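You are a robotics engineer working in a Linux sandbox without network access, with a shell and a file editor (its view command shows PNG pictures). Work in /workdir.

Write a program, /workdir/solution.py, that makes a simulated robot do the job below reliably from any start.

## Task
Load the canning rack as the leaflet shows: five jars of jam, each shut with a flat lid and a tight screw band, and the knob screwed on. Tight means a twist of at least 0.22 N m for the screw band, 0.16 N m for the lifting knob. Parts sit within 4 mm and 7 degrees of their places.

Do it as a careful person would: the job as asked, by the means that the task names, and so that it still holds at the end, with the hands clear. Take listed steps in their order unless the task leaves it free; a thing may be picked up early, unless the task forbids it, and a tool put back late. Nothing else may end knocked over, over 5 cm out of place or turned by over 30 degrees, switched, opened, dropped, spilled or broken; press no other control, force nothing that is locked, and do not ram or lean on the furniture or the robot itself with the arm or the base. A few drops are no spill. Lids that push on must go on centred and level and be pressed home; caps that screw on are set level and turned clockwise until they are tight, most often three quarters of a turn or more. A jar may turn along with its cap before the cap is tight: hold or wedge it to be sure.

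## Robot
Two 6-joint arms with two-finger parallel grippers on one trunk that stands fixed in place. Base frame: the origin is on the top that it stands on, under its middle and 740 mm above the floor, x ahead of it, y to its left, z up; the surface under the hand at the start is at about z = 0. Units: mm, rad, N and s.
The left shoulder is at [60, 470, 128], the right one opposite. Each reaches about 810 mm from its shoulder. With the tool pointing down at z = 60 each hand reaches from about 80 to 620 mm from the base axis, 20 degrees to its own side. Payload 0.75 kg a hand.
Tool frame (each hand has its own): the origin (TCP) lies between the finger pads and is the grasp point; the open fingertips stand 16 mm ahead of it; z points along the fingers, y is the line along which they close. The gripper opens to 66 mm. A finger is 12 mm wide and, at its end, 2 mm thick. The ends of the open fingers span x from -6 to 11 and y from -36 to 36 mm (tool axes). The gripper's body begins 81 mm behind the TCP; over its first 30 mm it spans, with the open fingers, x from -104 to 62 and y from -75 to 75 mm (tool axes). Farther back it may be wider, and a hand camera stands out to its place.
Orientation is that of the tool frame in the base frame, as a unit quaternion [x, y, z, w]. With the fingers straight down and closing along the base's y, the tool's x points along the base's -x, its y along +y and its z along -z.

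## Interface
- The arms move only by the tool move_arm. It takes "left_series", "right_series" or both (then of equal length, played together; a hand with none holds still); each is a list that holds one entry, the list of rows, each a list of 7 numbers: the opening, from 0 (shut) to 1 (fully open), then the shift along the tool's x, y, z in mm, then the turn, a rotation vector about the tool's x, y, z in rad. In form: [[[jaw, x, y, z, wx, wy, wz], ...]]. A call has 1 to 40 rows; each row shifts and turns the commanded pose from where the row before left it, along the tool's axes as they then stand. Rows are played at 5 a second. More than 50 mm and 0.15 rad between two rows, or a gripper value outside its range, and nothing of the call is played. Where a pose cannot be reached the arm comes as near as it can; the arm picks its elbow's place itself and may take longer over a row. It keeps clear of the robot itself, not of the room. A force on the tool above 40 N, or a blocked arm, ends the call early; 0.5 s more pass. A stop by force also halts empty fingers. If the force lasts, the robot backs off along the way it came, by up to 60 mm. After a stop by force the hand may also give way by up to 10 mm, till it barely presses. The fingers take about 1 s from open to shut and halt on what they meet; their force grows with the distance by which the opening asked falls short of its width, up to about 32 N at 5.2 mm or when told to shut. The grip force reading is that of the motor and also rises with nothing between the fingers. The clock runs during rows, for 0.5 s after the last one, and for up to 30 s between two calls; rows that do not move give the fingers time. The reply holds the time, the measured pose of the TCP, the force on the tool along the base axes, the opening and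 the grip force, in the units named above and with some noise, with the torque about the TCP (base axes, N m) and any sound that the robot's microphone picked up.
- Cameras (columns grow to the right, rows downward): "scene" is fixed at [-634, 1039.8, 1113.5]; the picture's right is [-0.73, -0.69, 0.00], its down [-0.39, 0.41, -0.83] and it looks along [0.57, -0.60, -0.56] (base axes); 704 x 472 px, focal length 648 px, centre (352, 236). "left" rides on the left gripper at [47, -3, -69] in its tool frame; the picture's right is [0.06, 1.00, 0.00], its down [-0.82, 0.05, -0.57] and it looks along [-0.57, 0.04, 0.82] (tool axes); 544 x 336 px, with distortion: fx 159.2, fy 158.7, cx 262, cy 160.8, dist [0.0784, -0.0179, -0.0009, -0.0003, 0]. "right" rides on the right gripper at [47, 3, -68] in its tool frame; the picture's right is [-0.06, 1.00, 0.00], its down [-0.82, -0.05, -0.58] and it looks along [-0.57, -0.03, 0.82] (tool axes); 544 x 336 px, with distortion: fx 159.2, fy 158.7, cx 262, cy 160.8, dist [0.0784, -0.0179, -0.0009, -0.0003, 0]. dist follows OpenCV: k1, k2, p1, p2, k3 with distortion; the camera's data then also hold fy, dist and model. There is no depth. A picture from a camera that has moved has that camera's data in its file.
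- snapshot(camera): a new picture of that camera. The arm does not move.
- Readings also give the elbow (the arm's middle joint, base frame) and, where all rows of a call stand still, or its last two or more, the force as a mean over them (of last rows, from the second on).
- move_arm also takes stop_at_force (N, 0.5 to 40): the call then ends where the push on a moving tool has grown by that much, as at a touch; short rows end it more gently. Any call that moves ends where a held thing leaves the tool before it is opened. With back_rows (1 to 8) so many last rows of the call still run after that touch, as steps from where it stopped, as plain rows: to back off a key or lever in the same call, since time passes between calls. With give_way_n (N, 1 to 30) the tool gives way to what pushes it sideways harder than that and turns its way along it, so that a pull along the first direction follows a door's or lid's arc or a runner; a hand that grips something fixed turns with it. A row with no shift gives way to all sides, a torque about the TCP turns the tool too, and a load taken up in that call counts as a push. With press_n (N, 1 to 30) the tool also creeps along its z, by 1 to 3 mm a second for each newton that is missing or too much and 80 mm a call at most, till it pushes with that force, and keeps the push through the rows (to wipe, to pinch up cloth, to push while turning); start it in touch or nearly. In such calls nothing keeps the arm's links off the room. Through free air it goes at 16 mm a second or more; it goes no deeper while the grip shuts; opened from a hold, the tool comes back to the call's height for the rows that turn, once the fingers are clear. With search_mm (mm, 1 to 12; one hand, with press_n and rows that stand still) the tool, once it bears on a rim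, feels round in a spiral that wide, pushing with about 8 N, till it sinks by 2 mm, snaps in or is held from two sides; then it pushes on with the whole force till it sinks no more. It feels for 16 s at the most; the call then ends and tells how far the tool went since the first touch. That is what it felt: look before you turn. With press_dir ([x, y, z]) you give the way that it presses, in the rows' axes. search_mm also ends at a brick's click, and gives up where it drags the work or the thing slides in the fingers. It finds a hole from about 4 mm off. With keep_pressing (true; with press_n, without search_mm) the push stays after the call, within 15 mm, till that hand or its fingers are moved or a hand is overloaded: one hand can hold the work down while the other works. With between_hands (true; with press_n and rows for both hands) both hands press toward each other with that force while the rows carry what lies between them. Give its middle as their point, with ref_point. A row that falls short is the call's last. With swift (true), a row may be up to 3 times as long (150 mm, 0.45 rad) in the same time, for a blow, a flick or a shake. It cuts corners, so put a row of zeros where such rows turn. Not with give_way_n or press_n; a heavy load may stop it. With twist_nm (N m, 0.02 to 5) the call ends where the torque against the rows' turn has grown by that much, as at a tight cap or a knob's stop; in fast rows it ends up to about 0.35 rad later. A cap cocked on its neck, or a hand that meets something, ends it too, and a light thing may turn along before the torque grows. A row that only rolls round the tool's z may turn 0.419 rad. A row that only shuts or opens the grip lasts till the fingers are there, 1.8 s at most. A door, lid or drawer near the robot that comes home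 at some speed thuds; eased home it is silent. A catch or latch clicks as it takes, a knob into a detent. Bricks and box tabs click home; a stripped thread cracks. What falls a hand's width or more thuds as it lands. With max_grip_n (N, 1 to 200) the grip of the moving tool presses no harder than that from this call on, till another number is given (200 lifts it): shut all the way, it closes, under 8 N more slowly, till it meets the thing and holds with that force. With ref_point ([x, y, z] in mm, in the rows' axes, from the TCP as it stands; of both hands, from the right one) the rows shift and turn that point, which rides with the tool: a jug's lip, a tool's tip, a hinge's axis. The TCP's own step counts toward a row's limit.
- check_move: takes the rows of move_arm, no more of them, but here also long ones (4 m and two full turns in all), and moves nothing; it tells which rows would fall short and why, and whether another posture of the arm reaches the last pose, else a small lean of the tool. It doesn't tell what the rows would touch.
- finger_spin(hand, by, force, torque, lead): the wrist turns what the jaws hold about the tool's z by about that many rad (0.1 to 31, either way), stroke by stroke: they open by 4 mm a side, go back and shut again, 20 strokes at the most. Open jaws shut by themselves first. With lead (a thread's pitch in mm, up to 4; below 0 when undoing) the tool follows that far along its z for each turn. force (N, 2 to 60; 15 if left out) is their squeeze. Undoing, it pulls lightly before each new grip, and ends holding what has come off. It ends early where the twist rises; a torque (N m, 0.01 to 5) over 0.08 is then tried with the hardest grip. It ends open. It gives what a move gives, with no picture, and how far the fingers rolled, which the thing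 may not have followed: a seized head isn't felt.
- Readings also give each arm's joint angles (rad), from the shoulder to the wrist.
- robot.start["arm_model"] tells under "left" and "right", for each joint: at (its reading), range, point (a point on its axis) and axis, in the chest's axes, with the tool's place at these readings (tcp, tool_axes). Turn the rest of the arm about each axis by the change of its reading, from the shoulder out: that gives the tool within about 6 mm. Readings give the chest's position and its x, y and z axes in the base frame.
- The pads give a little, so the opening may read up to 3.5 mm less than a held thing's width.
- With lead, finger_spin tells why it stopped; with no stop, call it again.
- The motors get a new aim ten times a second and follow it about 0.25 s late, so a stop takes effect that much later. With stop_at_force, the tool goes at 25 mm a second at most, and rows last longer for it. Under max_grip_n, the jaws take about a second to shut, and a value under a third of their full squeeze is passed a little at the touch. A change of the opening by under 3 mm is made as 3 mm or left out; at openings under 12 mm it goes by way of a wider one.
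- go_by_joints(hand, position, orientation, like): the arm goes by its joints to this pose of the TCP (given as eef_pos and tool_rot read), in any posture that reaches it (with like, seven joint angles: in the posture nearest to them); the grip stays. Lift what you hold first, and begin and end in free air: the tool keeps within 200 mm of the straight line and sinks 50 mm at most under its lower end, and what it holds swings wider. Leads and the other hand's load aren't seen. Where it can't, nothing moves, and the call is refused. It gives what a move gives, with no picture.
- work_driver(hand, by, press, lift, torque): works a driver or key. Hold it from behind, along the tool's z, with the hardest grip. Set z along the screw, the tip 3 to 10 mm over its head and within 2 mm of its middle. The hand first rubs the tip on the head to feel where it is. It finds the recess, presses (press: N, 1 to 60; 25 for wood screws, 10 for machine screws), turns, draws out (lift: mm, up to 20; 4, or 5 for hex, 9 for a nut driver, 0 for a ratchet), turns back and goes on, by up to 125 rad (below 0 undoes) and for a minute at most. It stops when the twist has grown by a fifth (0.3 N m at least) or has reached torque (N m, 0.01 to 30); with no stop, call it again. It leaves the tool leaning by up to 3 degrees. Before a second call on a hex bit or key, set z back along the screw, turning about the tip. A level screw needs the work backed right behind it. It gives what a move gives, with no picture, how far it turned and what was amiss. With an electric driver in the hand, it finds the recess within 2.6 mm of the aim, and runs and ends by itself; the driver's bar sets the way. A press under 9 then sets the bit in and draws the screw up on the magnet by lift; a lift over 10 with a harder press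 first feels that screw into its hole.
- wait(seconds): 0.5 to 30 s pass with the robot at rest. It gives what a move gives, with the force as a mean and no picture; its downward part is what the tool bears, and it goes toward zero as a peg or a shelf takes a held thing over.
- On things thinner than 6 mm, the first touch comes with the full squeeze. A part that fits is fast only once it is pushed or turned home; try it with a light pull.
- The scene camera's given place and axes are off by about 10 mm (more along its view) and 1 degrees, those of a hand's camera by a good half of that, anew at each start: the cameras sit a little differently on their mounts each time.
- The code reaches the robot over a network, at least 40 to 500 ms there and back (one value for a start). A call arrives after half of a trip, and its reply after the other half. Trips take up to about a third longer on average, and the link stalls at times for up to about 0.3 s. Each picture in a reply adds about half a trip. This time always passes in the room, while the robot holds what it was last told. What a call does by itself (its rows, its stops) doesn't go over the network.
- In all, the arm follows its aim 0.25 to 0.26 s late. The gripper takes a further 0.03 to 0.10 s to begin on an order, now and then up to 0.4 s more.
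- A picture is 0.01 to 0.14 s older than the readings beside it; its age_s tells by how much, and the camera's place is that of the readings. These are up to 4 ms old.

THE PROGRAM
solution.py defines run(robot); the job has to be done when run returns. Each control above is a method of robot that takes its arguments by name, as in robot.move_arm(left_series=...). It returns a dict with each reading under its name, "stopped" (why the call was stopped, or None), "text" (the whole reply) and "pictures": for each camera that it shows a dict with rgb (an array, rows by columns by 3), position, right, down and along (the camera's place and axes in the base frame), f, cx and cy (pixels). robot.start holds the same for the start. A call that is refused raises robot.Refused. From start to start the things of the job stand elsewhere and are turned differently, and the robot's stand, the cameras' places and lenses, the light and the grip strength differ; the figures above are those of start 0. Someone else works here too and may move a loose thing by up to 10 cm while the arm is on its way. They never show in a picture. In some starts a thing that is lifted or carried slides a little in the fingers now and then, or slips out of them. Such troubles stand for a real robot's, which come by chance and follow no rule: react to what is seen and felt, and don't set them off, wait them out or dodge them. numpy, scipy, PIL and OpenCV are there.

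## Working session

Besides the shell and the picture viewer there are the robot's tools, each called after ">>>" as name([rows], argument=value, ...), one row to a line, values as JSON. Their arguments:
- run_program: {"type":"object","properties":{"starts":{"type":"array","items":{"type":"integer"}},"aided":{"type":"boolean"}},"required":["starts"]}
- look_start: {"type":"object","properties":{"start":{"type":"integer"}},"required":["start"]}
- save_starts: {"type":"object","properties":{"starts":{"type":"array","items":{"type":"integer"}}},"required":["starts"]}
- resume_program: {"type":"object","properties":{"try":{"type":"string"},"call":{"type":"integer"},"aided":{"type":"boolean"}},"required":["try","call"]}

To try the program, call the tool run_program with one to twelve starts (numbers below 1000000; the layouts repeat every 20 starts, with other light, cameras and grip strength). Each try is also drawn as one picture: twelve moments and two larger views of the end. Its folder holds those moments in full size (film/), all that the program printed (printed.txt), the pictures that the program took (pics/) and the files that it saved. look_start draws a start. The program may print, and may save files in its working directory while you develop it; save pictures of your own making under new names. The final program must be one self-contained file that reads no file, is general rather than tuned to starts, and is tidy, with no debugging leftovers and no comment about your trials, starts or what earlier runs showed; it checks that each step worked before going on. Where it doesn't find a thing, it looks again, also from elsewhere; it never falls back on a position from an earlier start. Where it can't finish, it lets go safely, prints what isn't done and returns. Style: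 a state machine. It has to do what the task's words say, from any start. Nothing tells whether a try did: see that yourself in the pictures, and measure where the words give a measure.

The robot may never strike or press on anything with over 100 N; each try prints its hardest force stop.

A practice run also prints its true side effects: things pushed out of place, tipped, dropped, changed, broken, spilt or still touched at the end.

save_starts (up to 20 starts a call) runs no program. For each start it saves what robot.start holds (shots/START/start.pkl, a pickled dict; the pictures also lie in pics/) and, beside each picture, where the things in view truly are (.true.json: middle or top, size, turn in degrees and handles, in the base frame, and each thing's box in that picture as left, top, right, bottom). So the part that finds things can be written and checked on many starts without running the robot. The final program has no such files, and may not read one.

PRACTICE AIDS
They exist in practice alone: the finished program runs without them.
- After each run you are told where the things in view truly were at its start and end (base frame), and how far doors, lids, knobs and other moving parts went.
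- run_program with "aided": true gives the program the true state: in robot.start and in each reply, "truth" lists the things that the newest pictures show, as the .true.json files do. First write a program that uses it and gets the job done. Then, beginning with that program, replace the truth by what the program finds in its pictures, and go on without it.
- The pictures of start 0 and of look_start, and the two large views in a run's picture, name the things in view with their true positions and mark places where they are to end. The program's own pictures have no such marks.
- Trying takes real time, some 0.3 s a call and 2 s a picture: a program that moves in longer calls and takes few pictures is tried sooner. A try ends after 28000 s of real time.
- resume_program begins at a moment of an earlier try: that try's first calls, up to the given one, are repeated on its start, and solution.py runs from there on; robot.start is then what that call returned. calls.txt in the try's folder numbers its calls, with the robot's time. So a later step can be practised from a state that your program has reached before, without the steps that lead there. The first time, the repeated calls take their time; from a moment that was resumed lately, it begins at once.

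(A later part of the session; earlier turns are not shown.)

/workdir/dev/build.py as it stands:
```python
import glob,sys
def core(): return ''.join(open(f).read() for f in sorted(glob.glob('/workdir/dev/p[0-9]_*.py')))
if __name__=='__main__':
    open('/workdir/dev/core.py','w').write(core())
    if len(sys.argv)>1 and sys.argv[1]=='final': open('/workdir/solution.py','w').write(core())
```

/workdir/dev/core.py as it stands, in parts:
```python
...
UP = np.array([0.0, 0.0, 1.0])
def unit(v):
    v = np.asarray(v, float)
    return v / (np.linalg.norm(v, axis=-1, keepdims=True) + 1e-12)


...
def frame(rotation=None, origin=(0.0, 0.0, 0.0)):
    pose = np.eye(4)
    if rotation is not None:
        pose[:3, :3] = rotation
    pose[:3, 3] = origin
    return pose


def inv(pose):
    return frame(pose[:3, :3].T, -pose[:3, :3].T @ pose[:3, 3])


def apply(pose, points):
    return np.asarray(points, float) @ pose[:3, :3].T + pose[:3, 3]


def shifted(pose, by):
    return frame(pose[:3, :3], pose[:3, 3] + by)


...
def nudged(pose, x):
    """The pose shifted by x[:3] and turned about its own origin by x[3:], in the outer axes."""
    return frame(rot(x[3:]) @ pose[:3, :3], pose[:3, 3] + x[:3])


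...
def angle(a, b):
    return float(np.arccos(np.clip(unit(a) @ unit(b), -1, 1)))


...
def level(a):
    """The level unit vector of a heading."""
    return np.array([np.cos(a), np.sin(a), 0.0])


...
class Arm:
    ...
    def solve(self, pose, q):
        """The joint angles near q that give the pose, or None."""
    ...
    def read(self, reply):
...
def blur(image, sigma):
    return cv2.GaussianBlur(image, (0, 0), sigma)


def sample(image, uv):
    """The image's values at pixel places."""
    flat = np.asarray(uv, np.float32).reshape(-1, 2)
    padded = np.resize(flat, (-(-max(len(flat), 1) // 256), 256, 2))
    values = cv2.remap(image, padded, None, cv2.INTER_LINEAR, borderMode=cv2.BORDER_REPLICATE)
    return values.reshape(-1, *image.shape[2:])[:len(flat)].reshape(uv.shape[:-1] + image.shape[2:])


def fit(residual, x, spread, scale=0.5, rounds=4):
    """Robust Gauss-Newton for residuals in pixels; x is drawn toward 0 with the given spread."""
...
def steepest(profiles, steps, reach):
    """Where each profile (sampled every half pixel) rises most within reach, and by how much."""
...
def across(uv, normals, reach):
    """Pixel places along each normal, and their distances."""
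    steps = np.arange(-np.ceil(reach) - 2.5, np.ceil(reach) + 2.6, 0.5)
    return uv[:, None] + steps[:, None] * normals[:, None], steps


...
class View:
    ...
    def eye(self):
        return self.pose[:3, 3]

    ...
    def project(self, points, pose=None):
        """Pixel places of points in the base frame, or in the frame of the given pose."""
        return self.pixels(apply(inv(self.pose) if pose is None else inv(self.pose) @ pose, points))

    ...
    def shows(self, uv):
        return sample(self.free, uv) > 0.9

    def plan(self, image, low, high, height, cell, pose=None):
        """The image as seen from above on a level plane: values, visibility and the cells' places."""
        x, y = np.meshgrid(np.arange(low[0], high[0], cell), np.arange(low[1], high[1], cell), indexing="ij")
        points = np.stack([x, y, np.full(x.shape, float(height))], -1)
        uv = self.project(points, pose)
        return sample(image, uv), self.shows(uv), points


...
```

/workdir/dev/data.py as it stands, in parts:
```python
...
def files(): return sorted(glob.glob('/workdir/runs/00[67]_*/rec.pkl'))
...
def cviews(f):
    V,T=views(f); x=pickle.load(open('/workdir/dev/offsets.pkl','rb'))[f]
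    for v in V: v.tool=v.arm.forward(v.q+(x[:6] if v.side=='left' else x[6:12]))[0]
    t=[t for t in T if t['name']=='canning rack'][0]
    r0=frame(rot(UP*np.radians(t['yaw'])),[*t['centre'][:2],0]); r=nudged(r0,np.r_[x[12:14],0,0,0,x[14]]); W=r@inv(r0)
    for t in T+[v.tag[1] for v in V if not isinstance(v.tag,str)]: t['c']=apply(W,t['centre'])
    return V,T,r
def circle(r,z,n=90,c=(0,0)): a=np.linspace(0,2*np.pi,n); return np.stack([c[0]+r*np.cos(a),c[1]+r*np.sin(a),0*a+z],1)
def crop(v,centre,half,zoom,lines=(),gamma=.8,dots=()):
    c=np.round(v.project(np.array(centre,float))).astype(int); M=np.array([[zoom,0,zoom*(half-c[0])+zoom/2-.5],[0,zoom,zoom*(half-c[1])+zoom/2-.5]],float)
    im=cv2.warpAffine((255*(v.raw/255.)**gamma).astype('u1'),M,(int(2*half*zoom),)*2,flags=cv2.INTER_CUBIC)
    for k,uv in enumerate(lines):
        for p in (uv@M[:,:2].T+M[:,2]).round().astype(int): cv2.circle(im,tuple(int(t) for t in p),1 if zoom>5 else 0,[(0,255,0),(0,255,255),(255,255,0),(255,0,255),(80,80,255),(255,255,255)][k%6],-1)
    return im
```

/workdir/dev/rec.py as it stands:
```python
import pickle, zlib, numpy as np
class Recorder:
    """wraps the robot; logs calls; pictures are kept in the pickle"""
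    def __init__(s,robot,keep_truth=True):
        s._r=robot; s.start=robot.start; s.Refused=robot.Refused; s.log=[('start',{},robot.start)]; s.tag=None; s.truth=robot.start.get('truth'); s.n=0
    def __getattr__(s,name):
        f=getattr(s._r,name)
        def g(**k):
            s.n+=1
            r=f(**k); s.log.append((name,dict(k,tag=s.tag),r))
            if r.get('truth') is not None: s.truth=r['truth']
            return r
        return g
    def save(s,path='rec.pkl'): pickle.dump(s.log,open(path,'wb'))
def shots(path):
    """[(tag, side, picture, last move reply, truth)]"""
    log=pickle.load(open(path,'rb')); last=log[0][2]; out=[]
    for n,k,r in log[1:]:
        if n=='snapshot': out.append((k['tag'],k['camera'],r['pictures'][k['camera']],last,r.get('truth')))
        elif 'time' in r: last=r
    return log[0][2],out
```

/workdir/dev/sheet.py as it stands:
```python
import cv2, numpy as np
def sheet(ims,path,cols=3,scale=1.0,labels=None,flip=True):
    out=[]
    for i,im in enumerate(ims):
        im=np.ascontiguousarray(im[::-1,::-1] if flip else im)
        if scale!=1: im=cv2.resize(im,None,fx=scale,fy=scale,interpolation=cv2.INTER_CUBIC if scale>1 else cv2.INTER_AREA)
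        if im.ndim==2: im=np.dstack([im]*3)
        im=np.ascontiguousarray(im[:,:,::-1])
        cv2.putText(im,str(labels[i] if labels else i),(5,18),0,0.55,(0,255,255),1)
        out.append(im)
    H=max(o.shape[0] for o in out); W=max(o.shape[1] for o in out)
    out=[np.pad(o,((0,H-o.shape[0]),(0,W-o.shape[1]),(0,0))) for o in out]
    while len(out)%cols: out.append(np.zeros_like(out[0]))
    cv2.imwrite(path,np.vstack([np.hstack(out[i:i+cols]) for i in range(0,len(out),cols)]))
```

View /workdir/v/a.png

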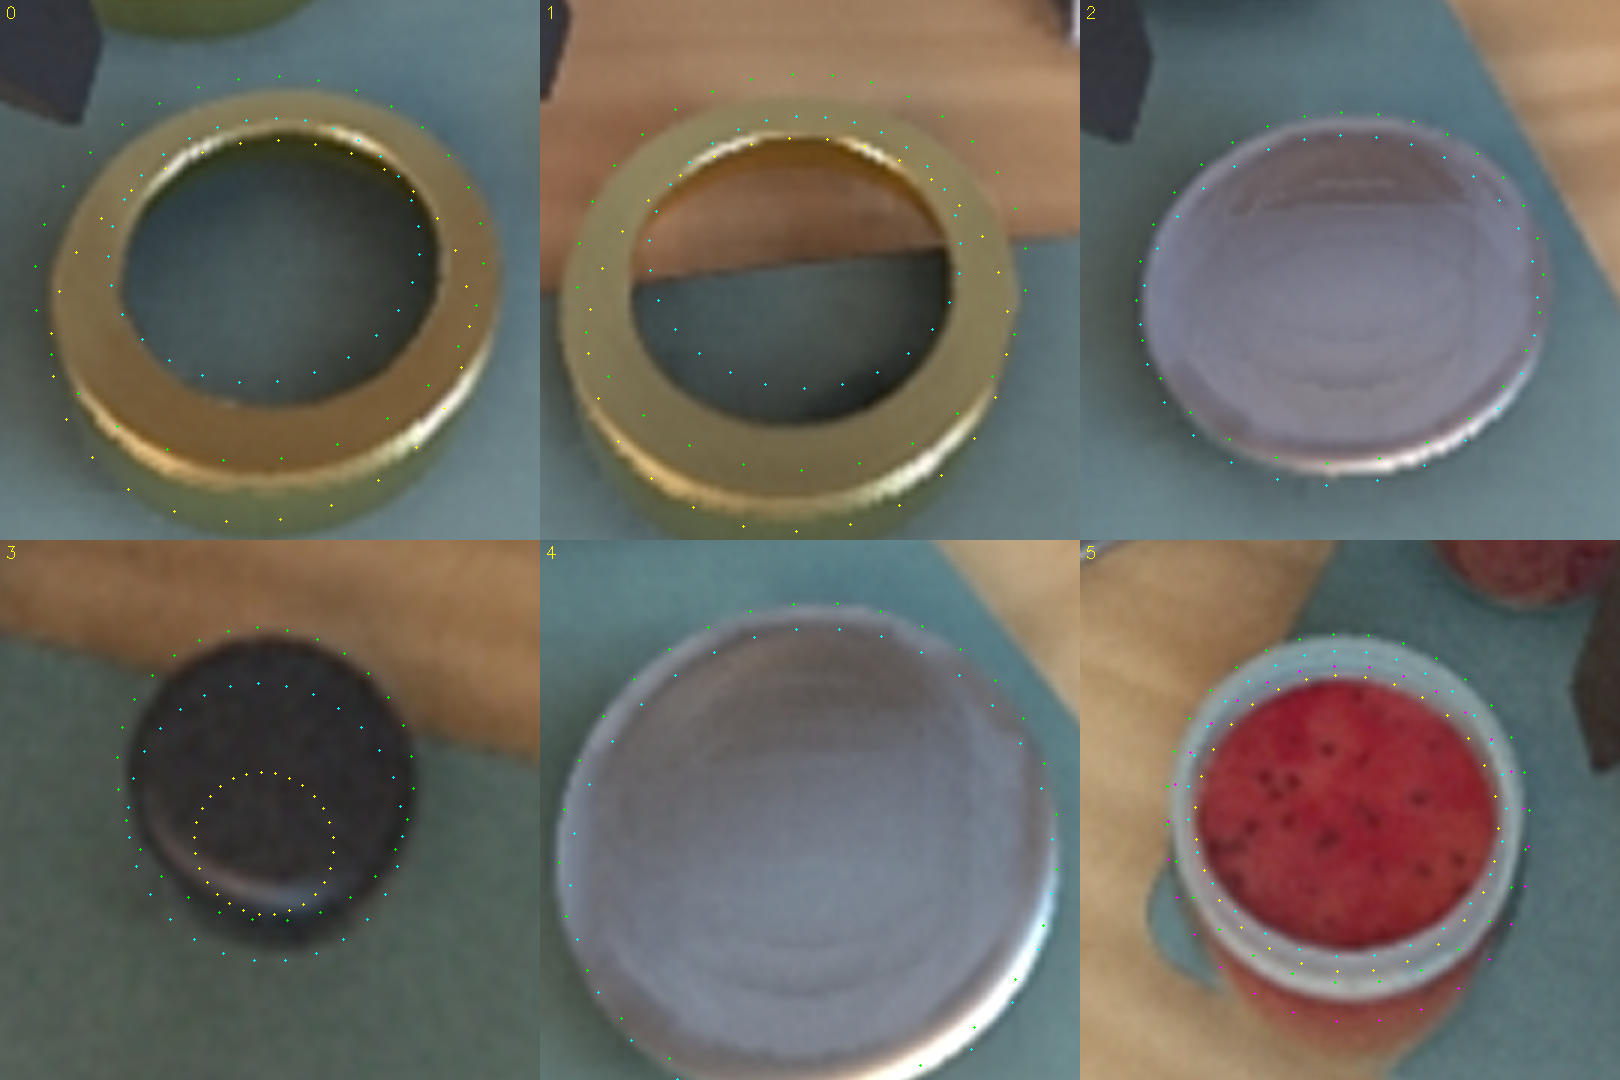

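```bash
cd /workdir; cat > /tmp/a.py <<'E'
import sys; sys.path.insert(0,'/workdir/dev')
from data import *
C={k:[] for k in('jam','neck','lid','gold','teal','wood','knob','plate')}
for f in files():
    V,T,rack=cviews(f)
    for v in V:
        def add(k,P):
            uv=v.project(P); ok=v.shows(uv)
            if ok.all() and np.linalg.norm(v.eye[:2]-P.mean(0)[:2])<1.0*(v.eye[2]-P[0,2]): C[k].append(sample(blur(v.rgb,1),uv))
        add('wood',circle(20,0,8,(120,0)))
        if v.tag in('survey','start'): add('plate',apply(rack,circle(96,6.5,8)))
        for t in T:
            c=t['c']
            if t['tilt']: continue
            if t['name']=='canning jar': add('jam',circle(8,70,8,c))
            if t['name']=='flat lid':
                add('lid',circle(14,20,8,c))
                if v.tag=='survey': add('teal',circle(3,8,8,c+[0,41,0]))
            if t['name']=='screw band': add('gold',circle(24.3,23,8,c))
            if t['name']=='lifting knob' and c[2]!=16: add('knob',circle(6,c[2]+13,8,c))
im=np.full((700,900,3),255,'u1')
for (k,c),col in zip(C.items(),[(0,0,255),(200,200,200),(255,0,255),(0,200,200),(200,160,0),(0,100,200),(0,0,0),(120,120,120)]):
    if not c: continue
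    c=np.vstack(c)+3; a=np.log(c[:,0]/c[:,1]); b=np.log(c[:,2]/c[:,1]); P=[1,10,50,90,99]
    print(k,len(c),'R/G',np.percentile(a,P),'B/G',np.percentile(b,P),'lum',np.percentile(c.mean(1),P).round())
    for x,y in zip(a,b): cv2.circle(im,(int(300+x*400),int(200-y*400)),1,col,-1)
cv2.line(im,(300,0),(300,700),(0,0,0)); cv2.line(im,(0,200),(900,200),(0,0,0)); cv2.imwrite('/workdir/v/a.png',im)
E
python3 /tmp/a.py
```

```text
jam 3400 R/G [0.87 1.03 1.27 1.48 1.66] B/G [-0.    0.08  0.17  0.25  0.34] lum [41. 47. 60. 74. 85.]
lid 5736 R/G [-0.15 -0.09 -0.01  0.09  0.13] B/G [-0.08 -0.02  0.08  0.16  0.21] lum [ 67.  80. 100. 172. 254.]
gold 3128 R/G [-0.07  0.01  0.14  0.22  0.28] B/G [-0.63 -0.56 -0.43 -0.29 -0.18] lum [ 55.  64.  80. 102. 124.]
teal 2744 R/G [-0.38 -0.32 -0.27 -0.22 -0.17] B/G [-0.04 -0.    0.03  0.07  0.11] lum [ 67.  78.  93. 111. 123.]
wood 408 R/G [-0.05  0.1   0.15  0.18  0.2 ] B/G [-0.37 -0.32 -0.26 -0.21  0.1 ] lum [123. 135. 156. 180. 196.]
knob 408 R/G [-0.09 -0.04  0.03  0.08  0.1 ] B/G [-0.05 -0.01  0.07  0.12  0.15] lum [27. 30. 36. 45. 49.]
plate 280 R/G [-0.19 -0.12 -0.03  0.09  0.16] B/G [-0.07 -0.02  0.09  0.18  0.21] lum [ 66.  75.  93. 118. 151.]
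```

View /workdir/v/a.png

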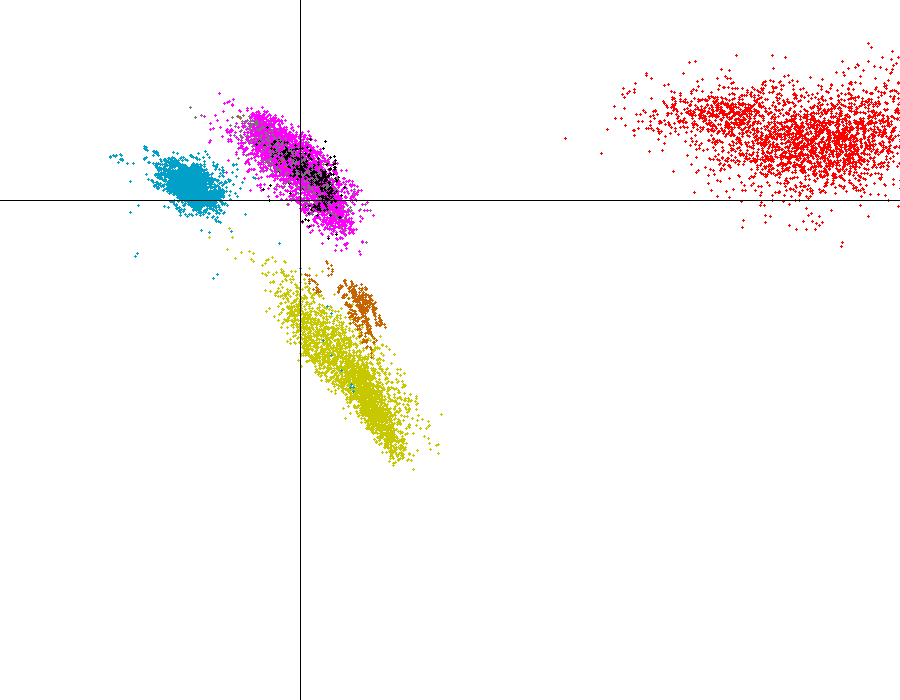

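```bash
cd /workdir; cat > dev/p4_things.py <<'E'

# ---------------------------------------------------------------- jars, lids, bands and the knob

RADIAL = np.array([level(a) for a in np.linspace(0, 2 * np.pi, 72, endpoint=False)])
OPPONENT = np.array([[0.17, 1.0, 0.35], [0.17, -1.0, 0.35], [0.17, 0.0, -0.7]])
MAT_TOP = 8.0


def hues(view):
    """Per pixel: how much redder and how much bluer than green it is."""
    red, green, blue = np.log(blur(view.rgb, 0.7) + 3).transpose(2, 0, 1)
    return red - green, blue - green


def is_jam(view):
    return hues(view)[0] > 0.65


def is_steel(view):
    red, blue = hues(view)
    return (red + blue > -0.07) & (red < 0.22) & (blue > -0.14) & (view.grey > 50)


def is_gold(view):
    red, blue = hues(view)
    return (blue < -0.16) & (red + blue < -0.16)


def is_wood(view):
    red, blue = hues(view)
    return (red > 0.06) & (red < 0.6) & (blue < -0.14) & (red + blue > -0.25)


def is_black(view):
    red, blue = hues(view)
    return (view.grey < 0.58 * np.percentile(view.grey[view.free > 0], 40)) & (red + blue > -0.1) & (red < 0.3)


class Kind:
    """A round thing. Its pose has the origin in the middle of its top and z up its axis.

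    Each ring of its outline is (radius, height, side, inner): side 1 is the arc that faces the
    camera and -1 the one that faces away; an inner ring is seen against what lies inside it.
    """

    def __init__(self, name, width, height, colour, face, rings):
        self.name, self.width, self.height = name, width, height
        self.colour, self.face, self.rings = colour, face, np.array(rings, float)

    def outline(self, view, pose):
        """Points of the outline that the view shows, the way into the thing at each, and their rings."""
        eye = apply(inv(pose), view.eye)
        radius, height, side, inner = self.rings.T[:, :, None]
        points = radius[..., None] * RADIAL + height[..., None] * UP
        sight = unit(eye - points)
        shown = (sight * RADIAL).sum(2) * side > 0.03
        for k in np.flatnonzero(inner):
            passing = points + sight * ((height[k] - height) / sight[..., 2])[..., None]
            blocked = (inner > 0) & (np.hypot(passing[..., 0], passing[..., 1]) > radius[k] - 0.3)
            blocked[k] = False
            shown &= ~blocked
        ring, place = np.nonzero(shown)
        points, inward = points[shown], RADIAL[place] * (2 * inner[ring] - 1)
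        uv = view.project(points, pose)
        normals = unit(view.project(points + np.cross(UP, inward), pose) - uv)[:, ::-1] * [1, -1]
        normals *= np.sign(((view.project(points + inward, pose) - uv) * normals).sum(1))[:, None]
        clear = view.shows(uv - 3 * normals) & view.shows(uv)
        return points[clear], uv[clear], normals[clear], ring[clear]


JAR = Kind("jar", 55, 66, is_jam, (0, 17), [(22, -8, -1, 1), (22, 0, 1, 1), (26, -13, 1, 0), (25, 0, -1, 0)])
LID = Kind("lid", 50, 5, is_steel, (0, 23), [(25, -0.5, -1, 0), (25, -3, 1, 0)])
BAND = Kind("band", 57, 15, is_gold, (21, 28), [(28.3, -0.5, -1, 0), (20, 0, 1, 1), (28.3, -15, 1, 0)])
KNOB = Kind("knob", 32, 26, is_black, (0, 14), [(15.5, -1.5, -1, 0), (15.5, -13, 1, 0)])


def colour_edges(view, uv, normals, reach):
    """Where the colour first leaves the background's, along each normal; and whether it does so clearly."""
    for span, softness in ((reach, 12.0), (1.0, 1e3)):
        places, steps = across(uv, normals, span)
        colours = sample(view.rgb, places) @ OPPONENT
        gap = np.linalg.norm(colours - colours[:, :3].mean(1, keepdims=True), axis=2)
        offsets, rise = steepest(gap * softness / (gap + softness), steps, span)
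        uv = uv + offsets[:, None] * normals
    return uv, rise > 3.0


def fit_thing(kind, views, guess, spread, reaches=(6, 3, 2)):
    """The pose near the guess that fits the outline in these views, and the share of the outline that bears it out."""
    x, spread = np.zeros(6), np.r_[spread, 1e-6]

    def misfit(x):
        pose = nudged(guess, x)
        return np.concatenate([((view.project(points, pose) - uv) * normals).sum(1) for view, points, uv, normals in edges])

    for reach in reaches:
        edges, count = [], 0
        for view in views:
            points, uv, normals, _ = kind.outline(view, nudged(guess, x))
            uv, clear = colour_edges(view, uv, normals, reach)
            edges.append((view, points[clear], uv[clear], normals[clear]))
            count += len(points)
        if count < 25:
            return guess, 0.0
        x = fit(misfit, x, spread, 0.25 * reach, 3)
    return nudged(guess, x), float((np.abs(misfit(x)) < 0.7).sum() / max(count, 45))


def disc(inside, outside, cell):
    steps = np.arange(-np.ceil(outside / cell), np.ceil(outside / cell) + 1) * cell
    radii = np.hypot(*np.meshgrid(steps, steps))
    kernel = ((radii >= inside) & (radii <= outside)).astype(np.float32)
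    return kernel / kernel.sum()


def likely_places(kind, view, low, high, height):
    """Places at this height where a patch of the kind's colour and size shows, the best first."""
    colour, seen, points = view.plan(kind.colour(view).astype(np.float32), np.subtract(low, 40), np.add(high, 40), height, 2.0)
    seen = (seen & (np.linalg.norm((points - view.eye)[..., :2], axis=2) < 1.7 * (view.eye[2] - height))).astype(np.float32)

    def share(inside, outside):
        kernel = disc(inside, outside, 2.0)
        shown = cv2.filter2D(seen, -1, kernel, borderType=cv2.BORDER_CONSTANT)
        return cv2.filter2D(colour * seen, -1, kernel, borderType=cv2.BORDER_CONSTANT) / (shown + 0.02), shown

    inside, outside = kind.face
    score, shown = share(inside, outside)
    score = score - 0.8 * share(outside + 5, outside + 10)[0] - (share(0, inside - 7)[0] if inside else 0)
    score = blur(np.where(shown > 0.7, score, 0), 1.0)
    peaks = (score == ndimage.maximum_filter(score, 11)) & (score > 0.3)
    places = points[peaks][np.argsort(-score[peaks])]
    return [p for p in places if (p[:2] > low).all() and (p[:2] < high).all()][:12]


def colour_share(kind, view, pose):
    """How much of the top face at this pose has the kind's colour."""
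    inside, outside = kind.face
    radii = np.linspace(inside + 1.5, outside - 3, 3)[:, None, None]
    uv = view.project(RADIAL * radii, pose).reshape(-1, 2)
    return float(sample(kind.colour(view).astype(np.float32), uv)[view.shows(uv)].sum() / max(view.shows(uv).sum(), 1))
E
python3 dev/build.py; cat > dev/dims.py <<'E'
import sys; sys.path.insert(0,'/workdir/dev')
from data import *
K={'canning jar':(JAR,33),'flat lid':(LID,2),'screw band':(BAND,7),'lifting knob':(KNOB,13)}
obs={n:[] for n in K}
for f in files():
    V,T,rack=cviews(f)
    for t in T:
        if t['name'] not in K or t['tilt'] or t['centre'][2] in(13,) and t['name']!='lifting knob' or (t['name']=='lifting knob' and t['centre'][2]==16): continue
        kind,up=K[t['name']]; P=frame(None,t['c']+[0,0,up]); side='right' if kind in(JAR,KNOB) else 'left'
        vs=[v for v in V if v.side==side and np.linalg.norm(v.eye-P[:3,3])<230 and v.shows(v.project(circle(15,0,8),P)).all() and np.linalg.norm((v.eye-P[:3,3])[:2])<1.2*(v.eye[2]-P[2,3])]
        if len(vs)<2: continue
        P,q=fit_thing(kind,vs,P,[8,8,.01,1e-4,1e-4],(6,4,3))
        E=[]
        for v in vs:
            pts,uv,n,ring=kind.outline(v,P); uv,ok=colour_edges(v,uv,n,2.5); E.append((v.__class__.__new__(v.__class__),pts[ok],uv[ok],n[ok],ring[ok])); E[-1][0].__dict__={k:getattr(v,k) for k in('focal','centre','dist','tool','mount')}
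        obs[t['name']].append((P,E,q))
for name,O in obs.items():
    kind=K[name][0]; nr=len(kind.rings); g=np.zeros(2*nr); X=np.zeros((len(O),2))
    def res(o,x,g):
        P=shifted(o[0],[*x,0]); G=g.reshape(-1,2)
        return np.concatenate([((v.project(p+unit(p*[1,1,0])*G[r,:1]+UP*G[r,1:],P)-uv)*n).sum(1) for v,p,uv,n,r in o[1]])
    for it in range(6):
        A=np.eye(2*nr)*.1; b=g*.1; keep=[]
        for o,x in zip(O,X):
            r=res(o,x,g); w=1/np.sqrt(.1+r*r); Jx=np.stack([(res(o,x+e,g)-r)*1e3 for e in np.eye(2)*1e-3],1)*w[:,None]; Jg=np.stack([(res(o,x,g+e)-r)*1e3 for e in np.eye(2*nr)*1e-3],1)*w[:,None]
            H=np.linalg.solve(Jx.T@Jx,Jx.T); Kk=Jg-Jx@(H@Jg); A+=Kk.T@Kk; b=b+Kk.T@(r*w); keep.append((H,r*w,Jg))
        dg=-np.linalg.solve(A,b); g+=dg
        for x,(H,r,Jg) in zip(X,keep): x-=H@(r+Jg@dg)
    r=np.concatenate([res(o,x,g) for o,x in zip(O,X)]); ring=np.concatenate([e[4] for o in O for e in o[1]])
    print(name,len(O),'q',np.percentile([o[2] for o in O],[5,50]),(kind.rings[:,:2]+g.reshape(-1,2)).round(2).tolist(),[(round(float(np.median(abs(r[ring==k]))),2),int((ring==k).sum())) for k in range(nr)])
E
python3 dev/dims.py
```

```text
canning jar 71 q [0.28 0.43] [[21.48, -8.63], [20.84, 0.1], [27.62, -8.98], [24.46, 0.4]] [(0.28, 7861), (0.28, 4650), (1.28, 4679), (0.26, 8410)]
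flat lid 58 q [0.4  0.75] [[25.06, 0.27], [25.13, -0.28]] [(0.27, 6078), (0.25, 3861)]
screw band 57 q [0.46 0.68] [[28.61, -0.56], [20.51, -0.48], [28.13, -15.83]] [(0.25, 5850), (0.21, 4001), (0.39, 3413)]
lifting knob 4 q [0.74 0.79] [[15.72, -2.22], [15.68, -13.64]] [(0.31, 624), (0.22, 453)]
```

```bash
cd /workdir; python3 - <<'E'
s=open('dev/p4_things.py').read()
s=s.replace("[(22, -8, -1, 1), (22, 0, 1, 1), (26, -13, 1, 0), (25, 0, -1, 0)]","[(21.5, -8.6, -1, 1), (20.9, 0, 1, 1), (26, -11, 1, 0), (24.5, 0, -1, 0)]")
s=s.replace("[(25, -0.5, -1, 0), (25, -3, 1, 0)]","[(25.1, 0, -1, 0), (25.1, -0.6, 1, 0)]")
s=s.replace("[(28.3, -0.5, -1, 0), (20, 0, 1, 1), (28.3, -15, 1, 0)]","[(28.6, -0.5, -1, 0), (20.5, -0.4, 1, 1), (28.2, -15.6, 1, 0)]")
s=s.replace("[(15.5, -1.5, -1, 0), (15.5, -13, 1, 0)]","[(15.7, -2.2, -1, 0), (15.7, -13.6, 1, 0)]")
open('dev/p4_things.py','w').write(s)
E
python3 dev/build.py; python3 dev/dims.py; cat > /tmp/a.py <<'E'
import sys; sys.path.insert(0,'/workdir/dev')
from data import *
ims=[]
V,T,rack=cviews(files()[2])
for t in T:
    if t['name']=='canning jar' and not t['tilt']:
        P=frame(None,t['c']+[0,0,33])
        for v in V:
            d=v.eye-P[:3,3]
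            if v.side=='right' and np.linalg.norm(d)<200 and v.shows(v.project(circle(22,0,8),P)).all() and len(ims)<6:
                Q,q=fit_thing(JAR,[v],P,[8,8,.01,1e-4,1e-4]); p,uv,n,r=JAR.outline(v,Q); m,ok=colour_edges(v,uv,n,2.5)
                ims.append(crop(v,Q[:3,3]-[0,0,8],45,6,[uv,m[ok]]))
sheet(ims,'/workdir/v/a.png',cols=3)
E
python3 /tmp/a.py
```

```text
canning jar 71 q [0.57 0.72] [[21.5, -8.78], [20.87, 0.13], [26.94, -8.89], [24.43, 0.34]] [(0.28, 6979), (0.32, 5067), (1.33, 4701), (0.24, 8363)]
flat lid 58 q [0.52 0.85] [[25.04, 0.4], [25.12, -0.09]] [(0.27, 6085), (0.24, 3837)]
screw band 57 q [0.53 0.89] [[28.6, -0.53], [20.5, -0.53], [28.07, -16.0]] [(0.24, 5853), (0.21, 3978), (0.38, 3427)]
lifting knob 4 q [0.73 0.79] [[15.7, -2.3], [15.71, -13.72]] [(0.32, 626), (0.22, 453)]
```

View /workdir/v/a.png

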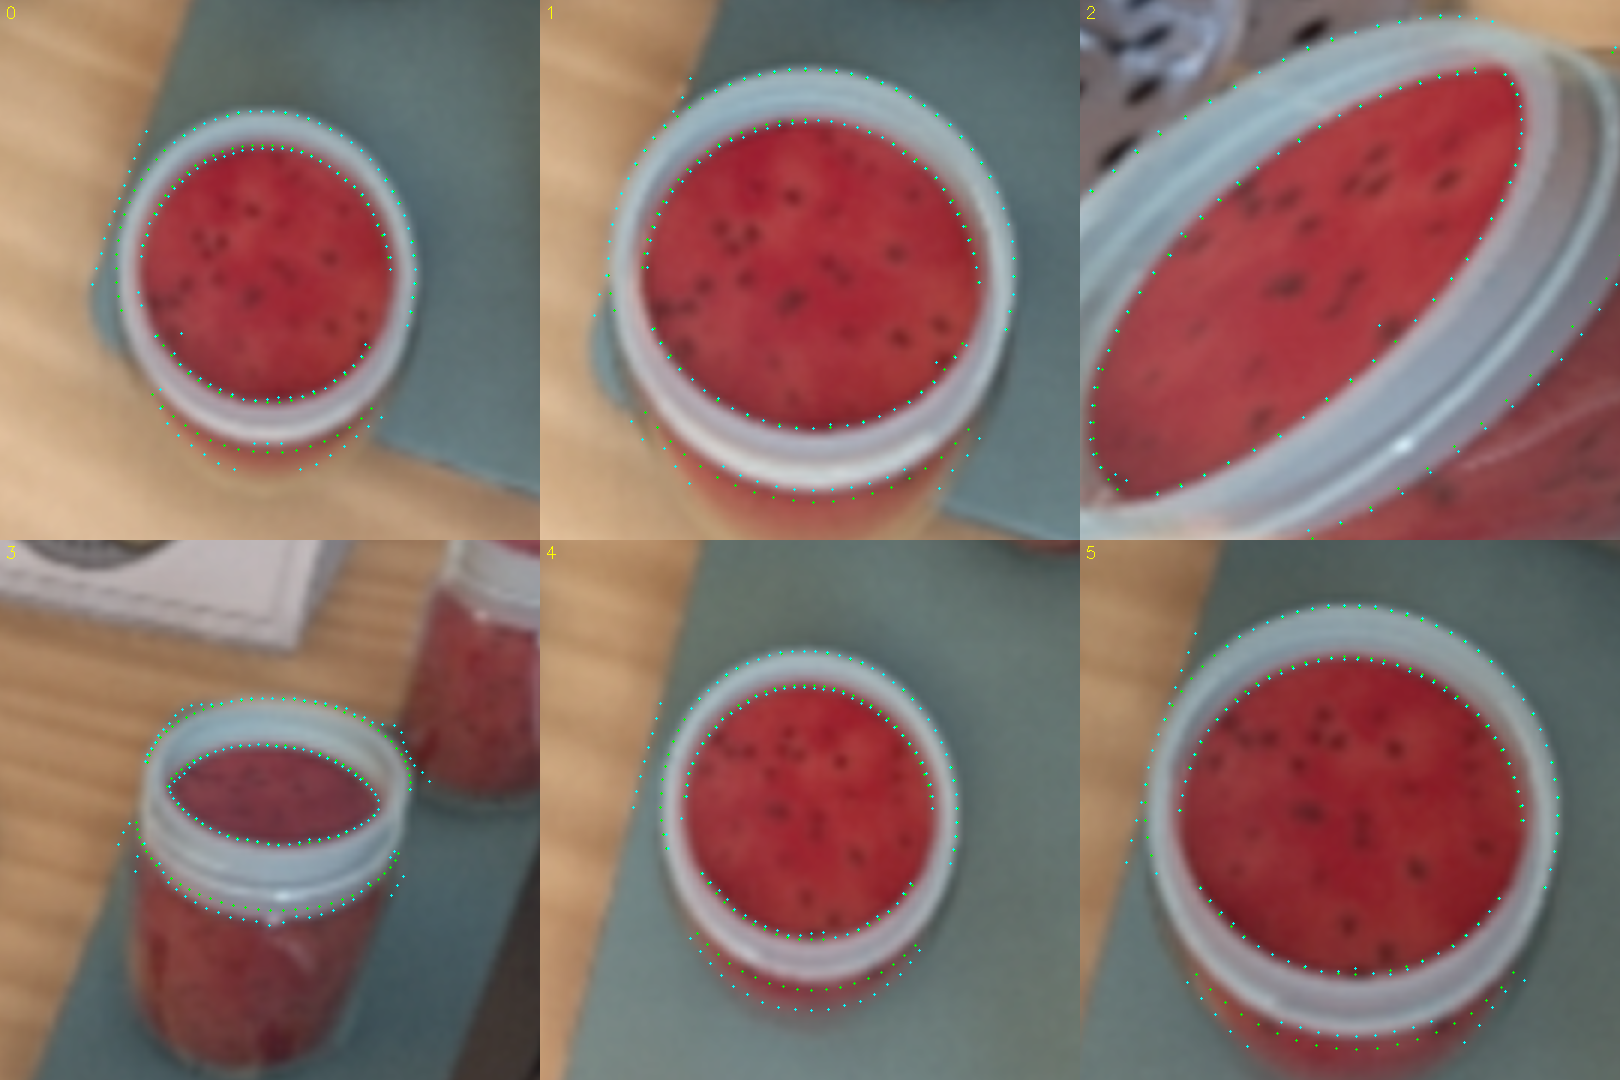

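```bash
cd /workdir; python3 - <<'E'
s=open('dev/p4_things.py').read()
s=s.replace("[(21.5, -8.6, -1, 1), (20.9, 0, 1, 1), (26, -11, 1, 0), (24.5, 0, -1, 0)]","[(21.5, -8.9, -1, 1), (20.9, 0, 1, 1), (24.4, 0.2, -1, 0)]")
s=s.replace("[(25.1, 0, -1, 0), (25.1, -0.6, 1, 0)]","[(25.05, 0, -1, 0), (25.1, -0.5, 1, 0)]")
s=s.replace("[(28.6, -0.5, -1, 0), (20.5, -0.4, 1, 1), (28.2, -15.6, 1, 0)]","[(28.6, -0.5, -1, 0), (20.5, -0.5, 1, 1), (28.1, -15.8, 1, 0)]")
s+='''

def find_things(kind, view, low, high, top):
    """Poses of the things of a kind that the view shows in a stretch of the table, with their tops near this height."""
    found = []
    for place in likely_places(kind, view, low, high, top):
        if any(np.linalg.norm(pose[:3, 3] - place) < 0.6 * kind.width for pose, _ in found):
            continue
        fits = [fit_thing(kind, [view], frame(origin=place), [6, 6, 4, tilt, tilt], (6, 4, 3, 2)) for tilt in (0.01, 0.15)]
        pose, quality = max(fits[0], (fits[1][0], fits[1][1] - 0.05), key=lambda f: f[1])
        if quality > 0.5 and abs(pose[2, 3] - top) < 16 and colour_share(kind, view, pose) > 0.55:
            found.append((pose, quality))
    return found
'''
open('dev/p4_things.py','w').write(s)
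E
python3 dev/build.py; cat > dev/dettest.py <<'E'
import sys,time; sys.path.insert(0,'/workdir/dev')
from data import *
K={'canning jar':(JAR,33,73,'right'),'flat lid':(LID,2,21,'left'),'screw band':(BAND,7,22,'left'),'lifting knob':(KNOB,13,30,'right')}
ST={n:dict(miss=[],fp=[],n=[],near=[],both=[]) for n in K}; tt=time.process_time(); cnt=0
for f in files():
    V,T,rack=cviews(f)
    for name,(kind,up,top,side) in K.items():
        ts=[t for t in T if t['name']==name]; hits=np.zeros(len(ts),int); S=ST[name]
        for i,v in enumerate(V):
            if v.side!=side or v.tag not in('survey','start'): continue
            cnt+=1
            for P,q in find_things(kind,v,(60,-480) if side=='right' else (120,30),(600,-100) if side=='right' else (600,540),top):
                c=P[:3,3]-up*P[:3,2]; d=[np.linalg.norm(c-t['c']) for t in ts]
                if d and min(d)<20: hits[np.argmin(d)]+=1
                else: S['fp'].append((f[-10:-8],i,P[:3,3].round().tolist(),round(q,2)))
        S['n']+=list(hits); S['miss']+=[(f[-10:-8],t['centre'],t['tilt']) for t,h in zip(ts,hits) if h==0]
        for i,v in enumerate(V):
            if v.tag[0]=='near' and v.tag[1]['name']==name:
                t=v.tag[1]; F=find_things(kind,V[i-1],t['c'][:2]-30,t['c'][:2]+30,top)
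                if not F: S['miss'].append((f[-10:-8],'look',i-1,t['tilt'])); continue
                for key,vs in(('near',[v]),('both',[V[i-1],v])):
                    P,q=fit_thing(kind,vs,F[0][0],[5,5,5,.15,.15],(5,3,2,2)); S[key].append([*(P[:3,3]-up*P[:3,2]-t['c']),np.degrees(angle(P[:3,2],UP)),t['tilt'],q])
print((time.process_time()-tt)/cnt)
for n,S in ST.items():
    print(n,'hits',np.bincount(S['n']),'miss',S['miss'],'\n fp',len(S['fp']),S['fp'][:22])
    for k in('near','both'):
        A=np.array(S[k]); u=A[:,4]==0
        print('  ',k,'z mean %.2f sd %.2f'%(A[u,2].mean(),A[u,2].std()),'tilt err up',np.percentile(A[u,3],[50,90,100]),'tilted',(A[~u,3]-A[~u,4]).round(1),'q',np.percentile(A[:,5],[0,10,50]))
E
python3 dev/dettest.py
```

```text
0.10850289994545453
canning jar hits [ 2  3 16 19 38 22] miss [('24', [186.0, -191.0, 39.0], 18), ('24', 'look', 13, 18), ('25', 'look', 13, 13), ('27', 'look', 13, 15), ('34', [116.0, -250.0, 37.0], 12), ('34', 'look', 13, 12)] 
 fp 21 [('20', 10, [343.0, -259.0, 65.0], 0.55), ('22', 10, [361.0, -365.0, 74.0], 0.54), ('23', 10, [406.0, -215.0, 80.0], 0.52), ('25', 1, [439.0, -237.0, 75.0], 0.61), ('25', 8, [415.0, -224.0, 75.0], 0.52), ('27', 8, [395.0, -200.0, 76.0], 0.59), ('27', 8, [294.0, -214.0, 75.0], 0.53), ('28', 1, [441.0, -230.0, 76.0], 0.53), ('30', 8, [312.0, -214.0, 73.0], 0.62), ('30', 8, [396.0, -221.0, 75.0], 0.54), ('31', 1, [391.0, -215.0, 72.0], 0.51), ('31', 8, [268.0, -190.0, 76.0], 0.54), ('31', 10, [297.0, -332.0, 72.0], 0.54), ('33', 11, [251.0, -367.0, 66.0], 0.51), ('34', 8, [313.0, -217.0, 76.0], 0.51), ('35', 1, [422.0, -301.0, 73.0], 0.55), ('35', 8, [321.0, -186.0, 74.0], 0.64), ('36', 10, [396.0, -338.0, 72.0], 0.52), ('37', 1, [426.0, -205.0, 74.0], 0.54), ('37', 8, [313.0, -186.0, 77.0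], 0.53), ('39', 8, [279.0, -231.0, 75.0], 0.5)]
   near z mean 0.66 sd 0.98 tilt err up [1.2  2.59 8.93] tilted [0.4 1.1 0.5 0.7 0.1 0.  1.7 0.4 6.3 1.7] q [0.71 0.88 0.93]
   both z mean 0.56 sd 1.04 tilt err up [1.55 3.23 9.43] tilted [ 0.9  1.4  0.8  1.3 -0.4  0.7  2.   0.6  6.3  2.4] q [0.69 0.82 0.88]
flat lid hits [ 0  0 15 20 51 14] miss [] 
 fp 66 [('20', 2, [546.0, 133.0, 24.0], 0.5), ('21', 0, [537.0, 149.0, 23.0], 0.59), ('21', 0, [523.0, 227.0, 21.0], 0.51), ('21', 2, [535.0, 231.0, 18.0], 0.62), ('21', 2, [481.0, 122.0, 28.0], 0.51), ('21', 4, [482.0, 214.0, 29.0], 0.52), ('22', 6, [563.0, 177.0, 29.0], 0.51), ('23', 0, [547.0, 164.0, 27.0], 0.51), ('23', 2, [537.0, 163.0, 26.0], 0.6), ('24', 2, [507.0, 163.0, 21.0], 0.53), ('24', 2, [570.0, 169.0, 16.0], 0.58), ('24', 2, [498.0, 70.0, 27.0], 0.56), ('24', 2, [561.0, 93.0, 23.0], 0.53), ('24', 4, [553.0, 164.0, 20.0], 0.57), ('24', 4, [551.0, 89.0, 25.0], 0.56), ('24', 6, [569.0, 63.0, 26.0], 0.51), ('24', 6, [582.0, 53.0, 16.0], 0.53), ('25', 2, [551.0, 110.0, 26.0], 0.5), ('26', 2, [542.0, 144.0, 23.0], 0.51), ('26', 4, [590.0, 83.0, 22.0], 0.51), ('26', 5, [283.0, 277.0, 37.0], 0.51), ('26', 6, [355.0, 36.0, 22.0], 0.56)]
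   near z mean 0.37 sd 0.53 tilt err up [0.68 1.34 3.62] tilted [] q [0.72 0.86 0.96]
   both z mean 0.60 sd 0.69 tilt err up [0.78 1.13 1.46] tilted [] q [0.82 0.91 0.96]
screw band hits [ 0  4 22 26 37 11] miss [('28', 'look', 19, 14), ('28', 'look', 21, 13), ('29', 'look', 21, 9), ('38', 'look', 19, 12)] 
 fp 0 []
   near z mean 0.07 sd 0.77 tilt err up [0.29 0.54 0.66] tilted [-0.6 -2.3  0.8 -6.6 -4.5 -7.3 -2.6  0.   1.  -5.9  0.3 -0.5 -3.9  0.3 -8.6] q [0.29 0.4  0.93]
   both z mean -0.16 sd 0.85 tilt err up [0.35 0.63 0.84] tilted [-0.4 -3.   0.7 -6.7 -4.7 -9.3 -5.2 -0.1  0.9 -5.8  0.1 -0.4 -5.3  0.7 -4.3] q [0.35 0.43 0.92]
lifting knob hits [0 0 0 5 4 1] miss [] 
 fp 39 [('20', 10, [498.0, -398.0, 30.0], 0.72), ('20', 11, [505.0, -402.0, 25.0], 0.75), ('22', 10, [505.0, -383.0, 31.0], 0.83), ('22', 11, [512.0, -385.0, 27.0], 0.86), ('22', 12, [514.0, -386.0, 24.0], 0.88), ('23', 10, [480.0, -305.0, 29.0], 0.92), ('23', 11, [482.0, -305.0, 31.0], 1.0), ('23', 12, [481.0, -305.0, 31.0], 1.0), ('24', 1, [453.0, -326.0, 32.0], 0.8), ('24', 10, [452.0, -323.0, 33.0], 0.7), ('24', 11, [454.0, -325.0, 30.0], 0.94), ('24', 12, [452.0, -324.0, 35.0], 0.97), ('25', 1, [509.0, -231.0, 32.0], 0.54), ('27', 8, [457.0, -288.0, 30.0], 0.75), ('27', 10, [453.0, -289.0, 36.0], 0.87), ('27', 11, [457.0, -289.0, 33.0], 0.99), ('27', 12, [457.0, -289.0, 33.0], 0.99), ('28', 8, [432.0, -235.0, 33.0], 0.52), ('28', 10, [459.0, -378.0, 35.0], 0.53), ('28', 11, [457.0, -380.0, 33.0], 0.84), ('28', 12, [457.0, -379.0, 34.0], 0.78), ('32', 1, [406.0, -384.0, 31.0], 1.0)]
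   near z mean 1.10 sd 1.26 tilt err up [3.65 4.34 4.52] tilted [] q [0.85 0.87 0.93]
   both z mean 0.67 sd 1.17 tilt err up [2.63 3.02 3.12] tilted [] q [0.84 0.86 0.93]
```

```bash
cd /workdir; cat > /tmp/a.py <<'E'
import sys; sys.path.insert(0,'/workdir/dev')
from data import *
ims=[];lab=[]
for k,idx in ((4,[13,14]),(5,[13,14]),(14,[13,14]),(8,[19,20,21,22]),(18,[19,20])):
    V,T,rack=cviews(files()[k])
    for i in idx:
        v=V[i]; t=v.tag[1]; kind=JAR if 'jar' in t['name'] else BAND; P=frame(None,t['c']+[0,0,kind.height/2])
        im=crop(v,P[:3,3],50,4); raw=v.raw; v.raw=np.dstack([kind.colour(v)*255]*3); m=crop(v,P[:3,3],50,4); v.raw=raw
        e=cv2.Canny(m[...,0],100,200)>0; im[e]=(0,255,255); ims.append(im); lab.append('%d %d %d'%(k,i,t['tilt']))
sheet(ims,'/workdir/v/a.png',cols=4,labels=lab)
E
python3 /tmp/a.py
```

```text
(no output)
```

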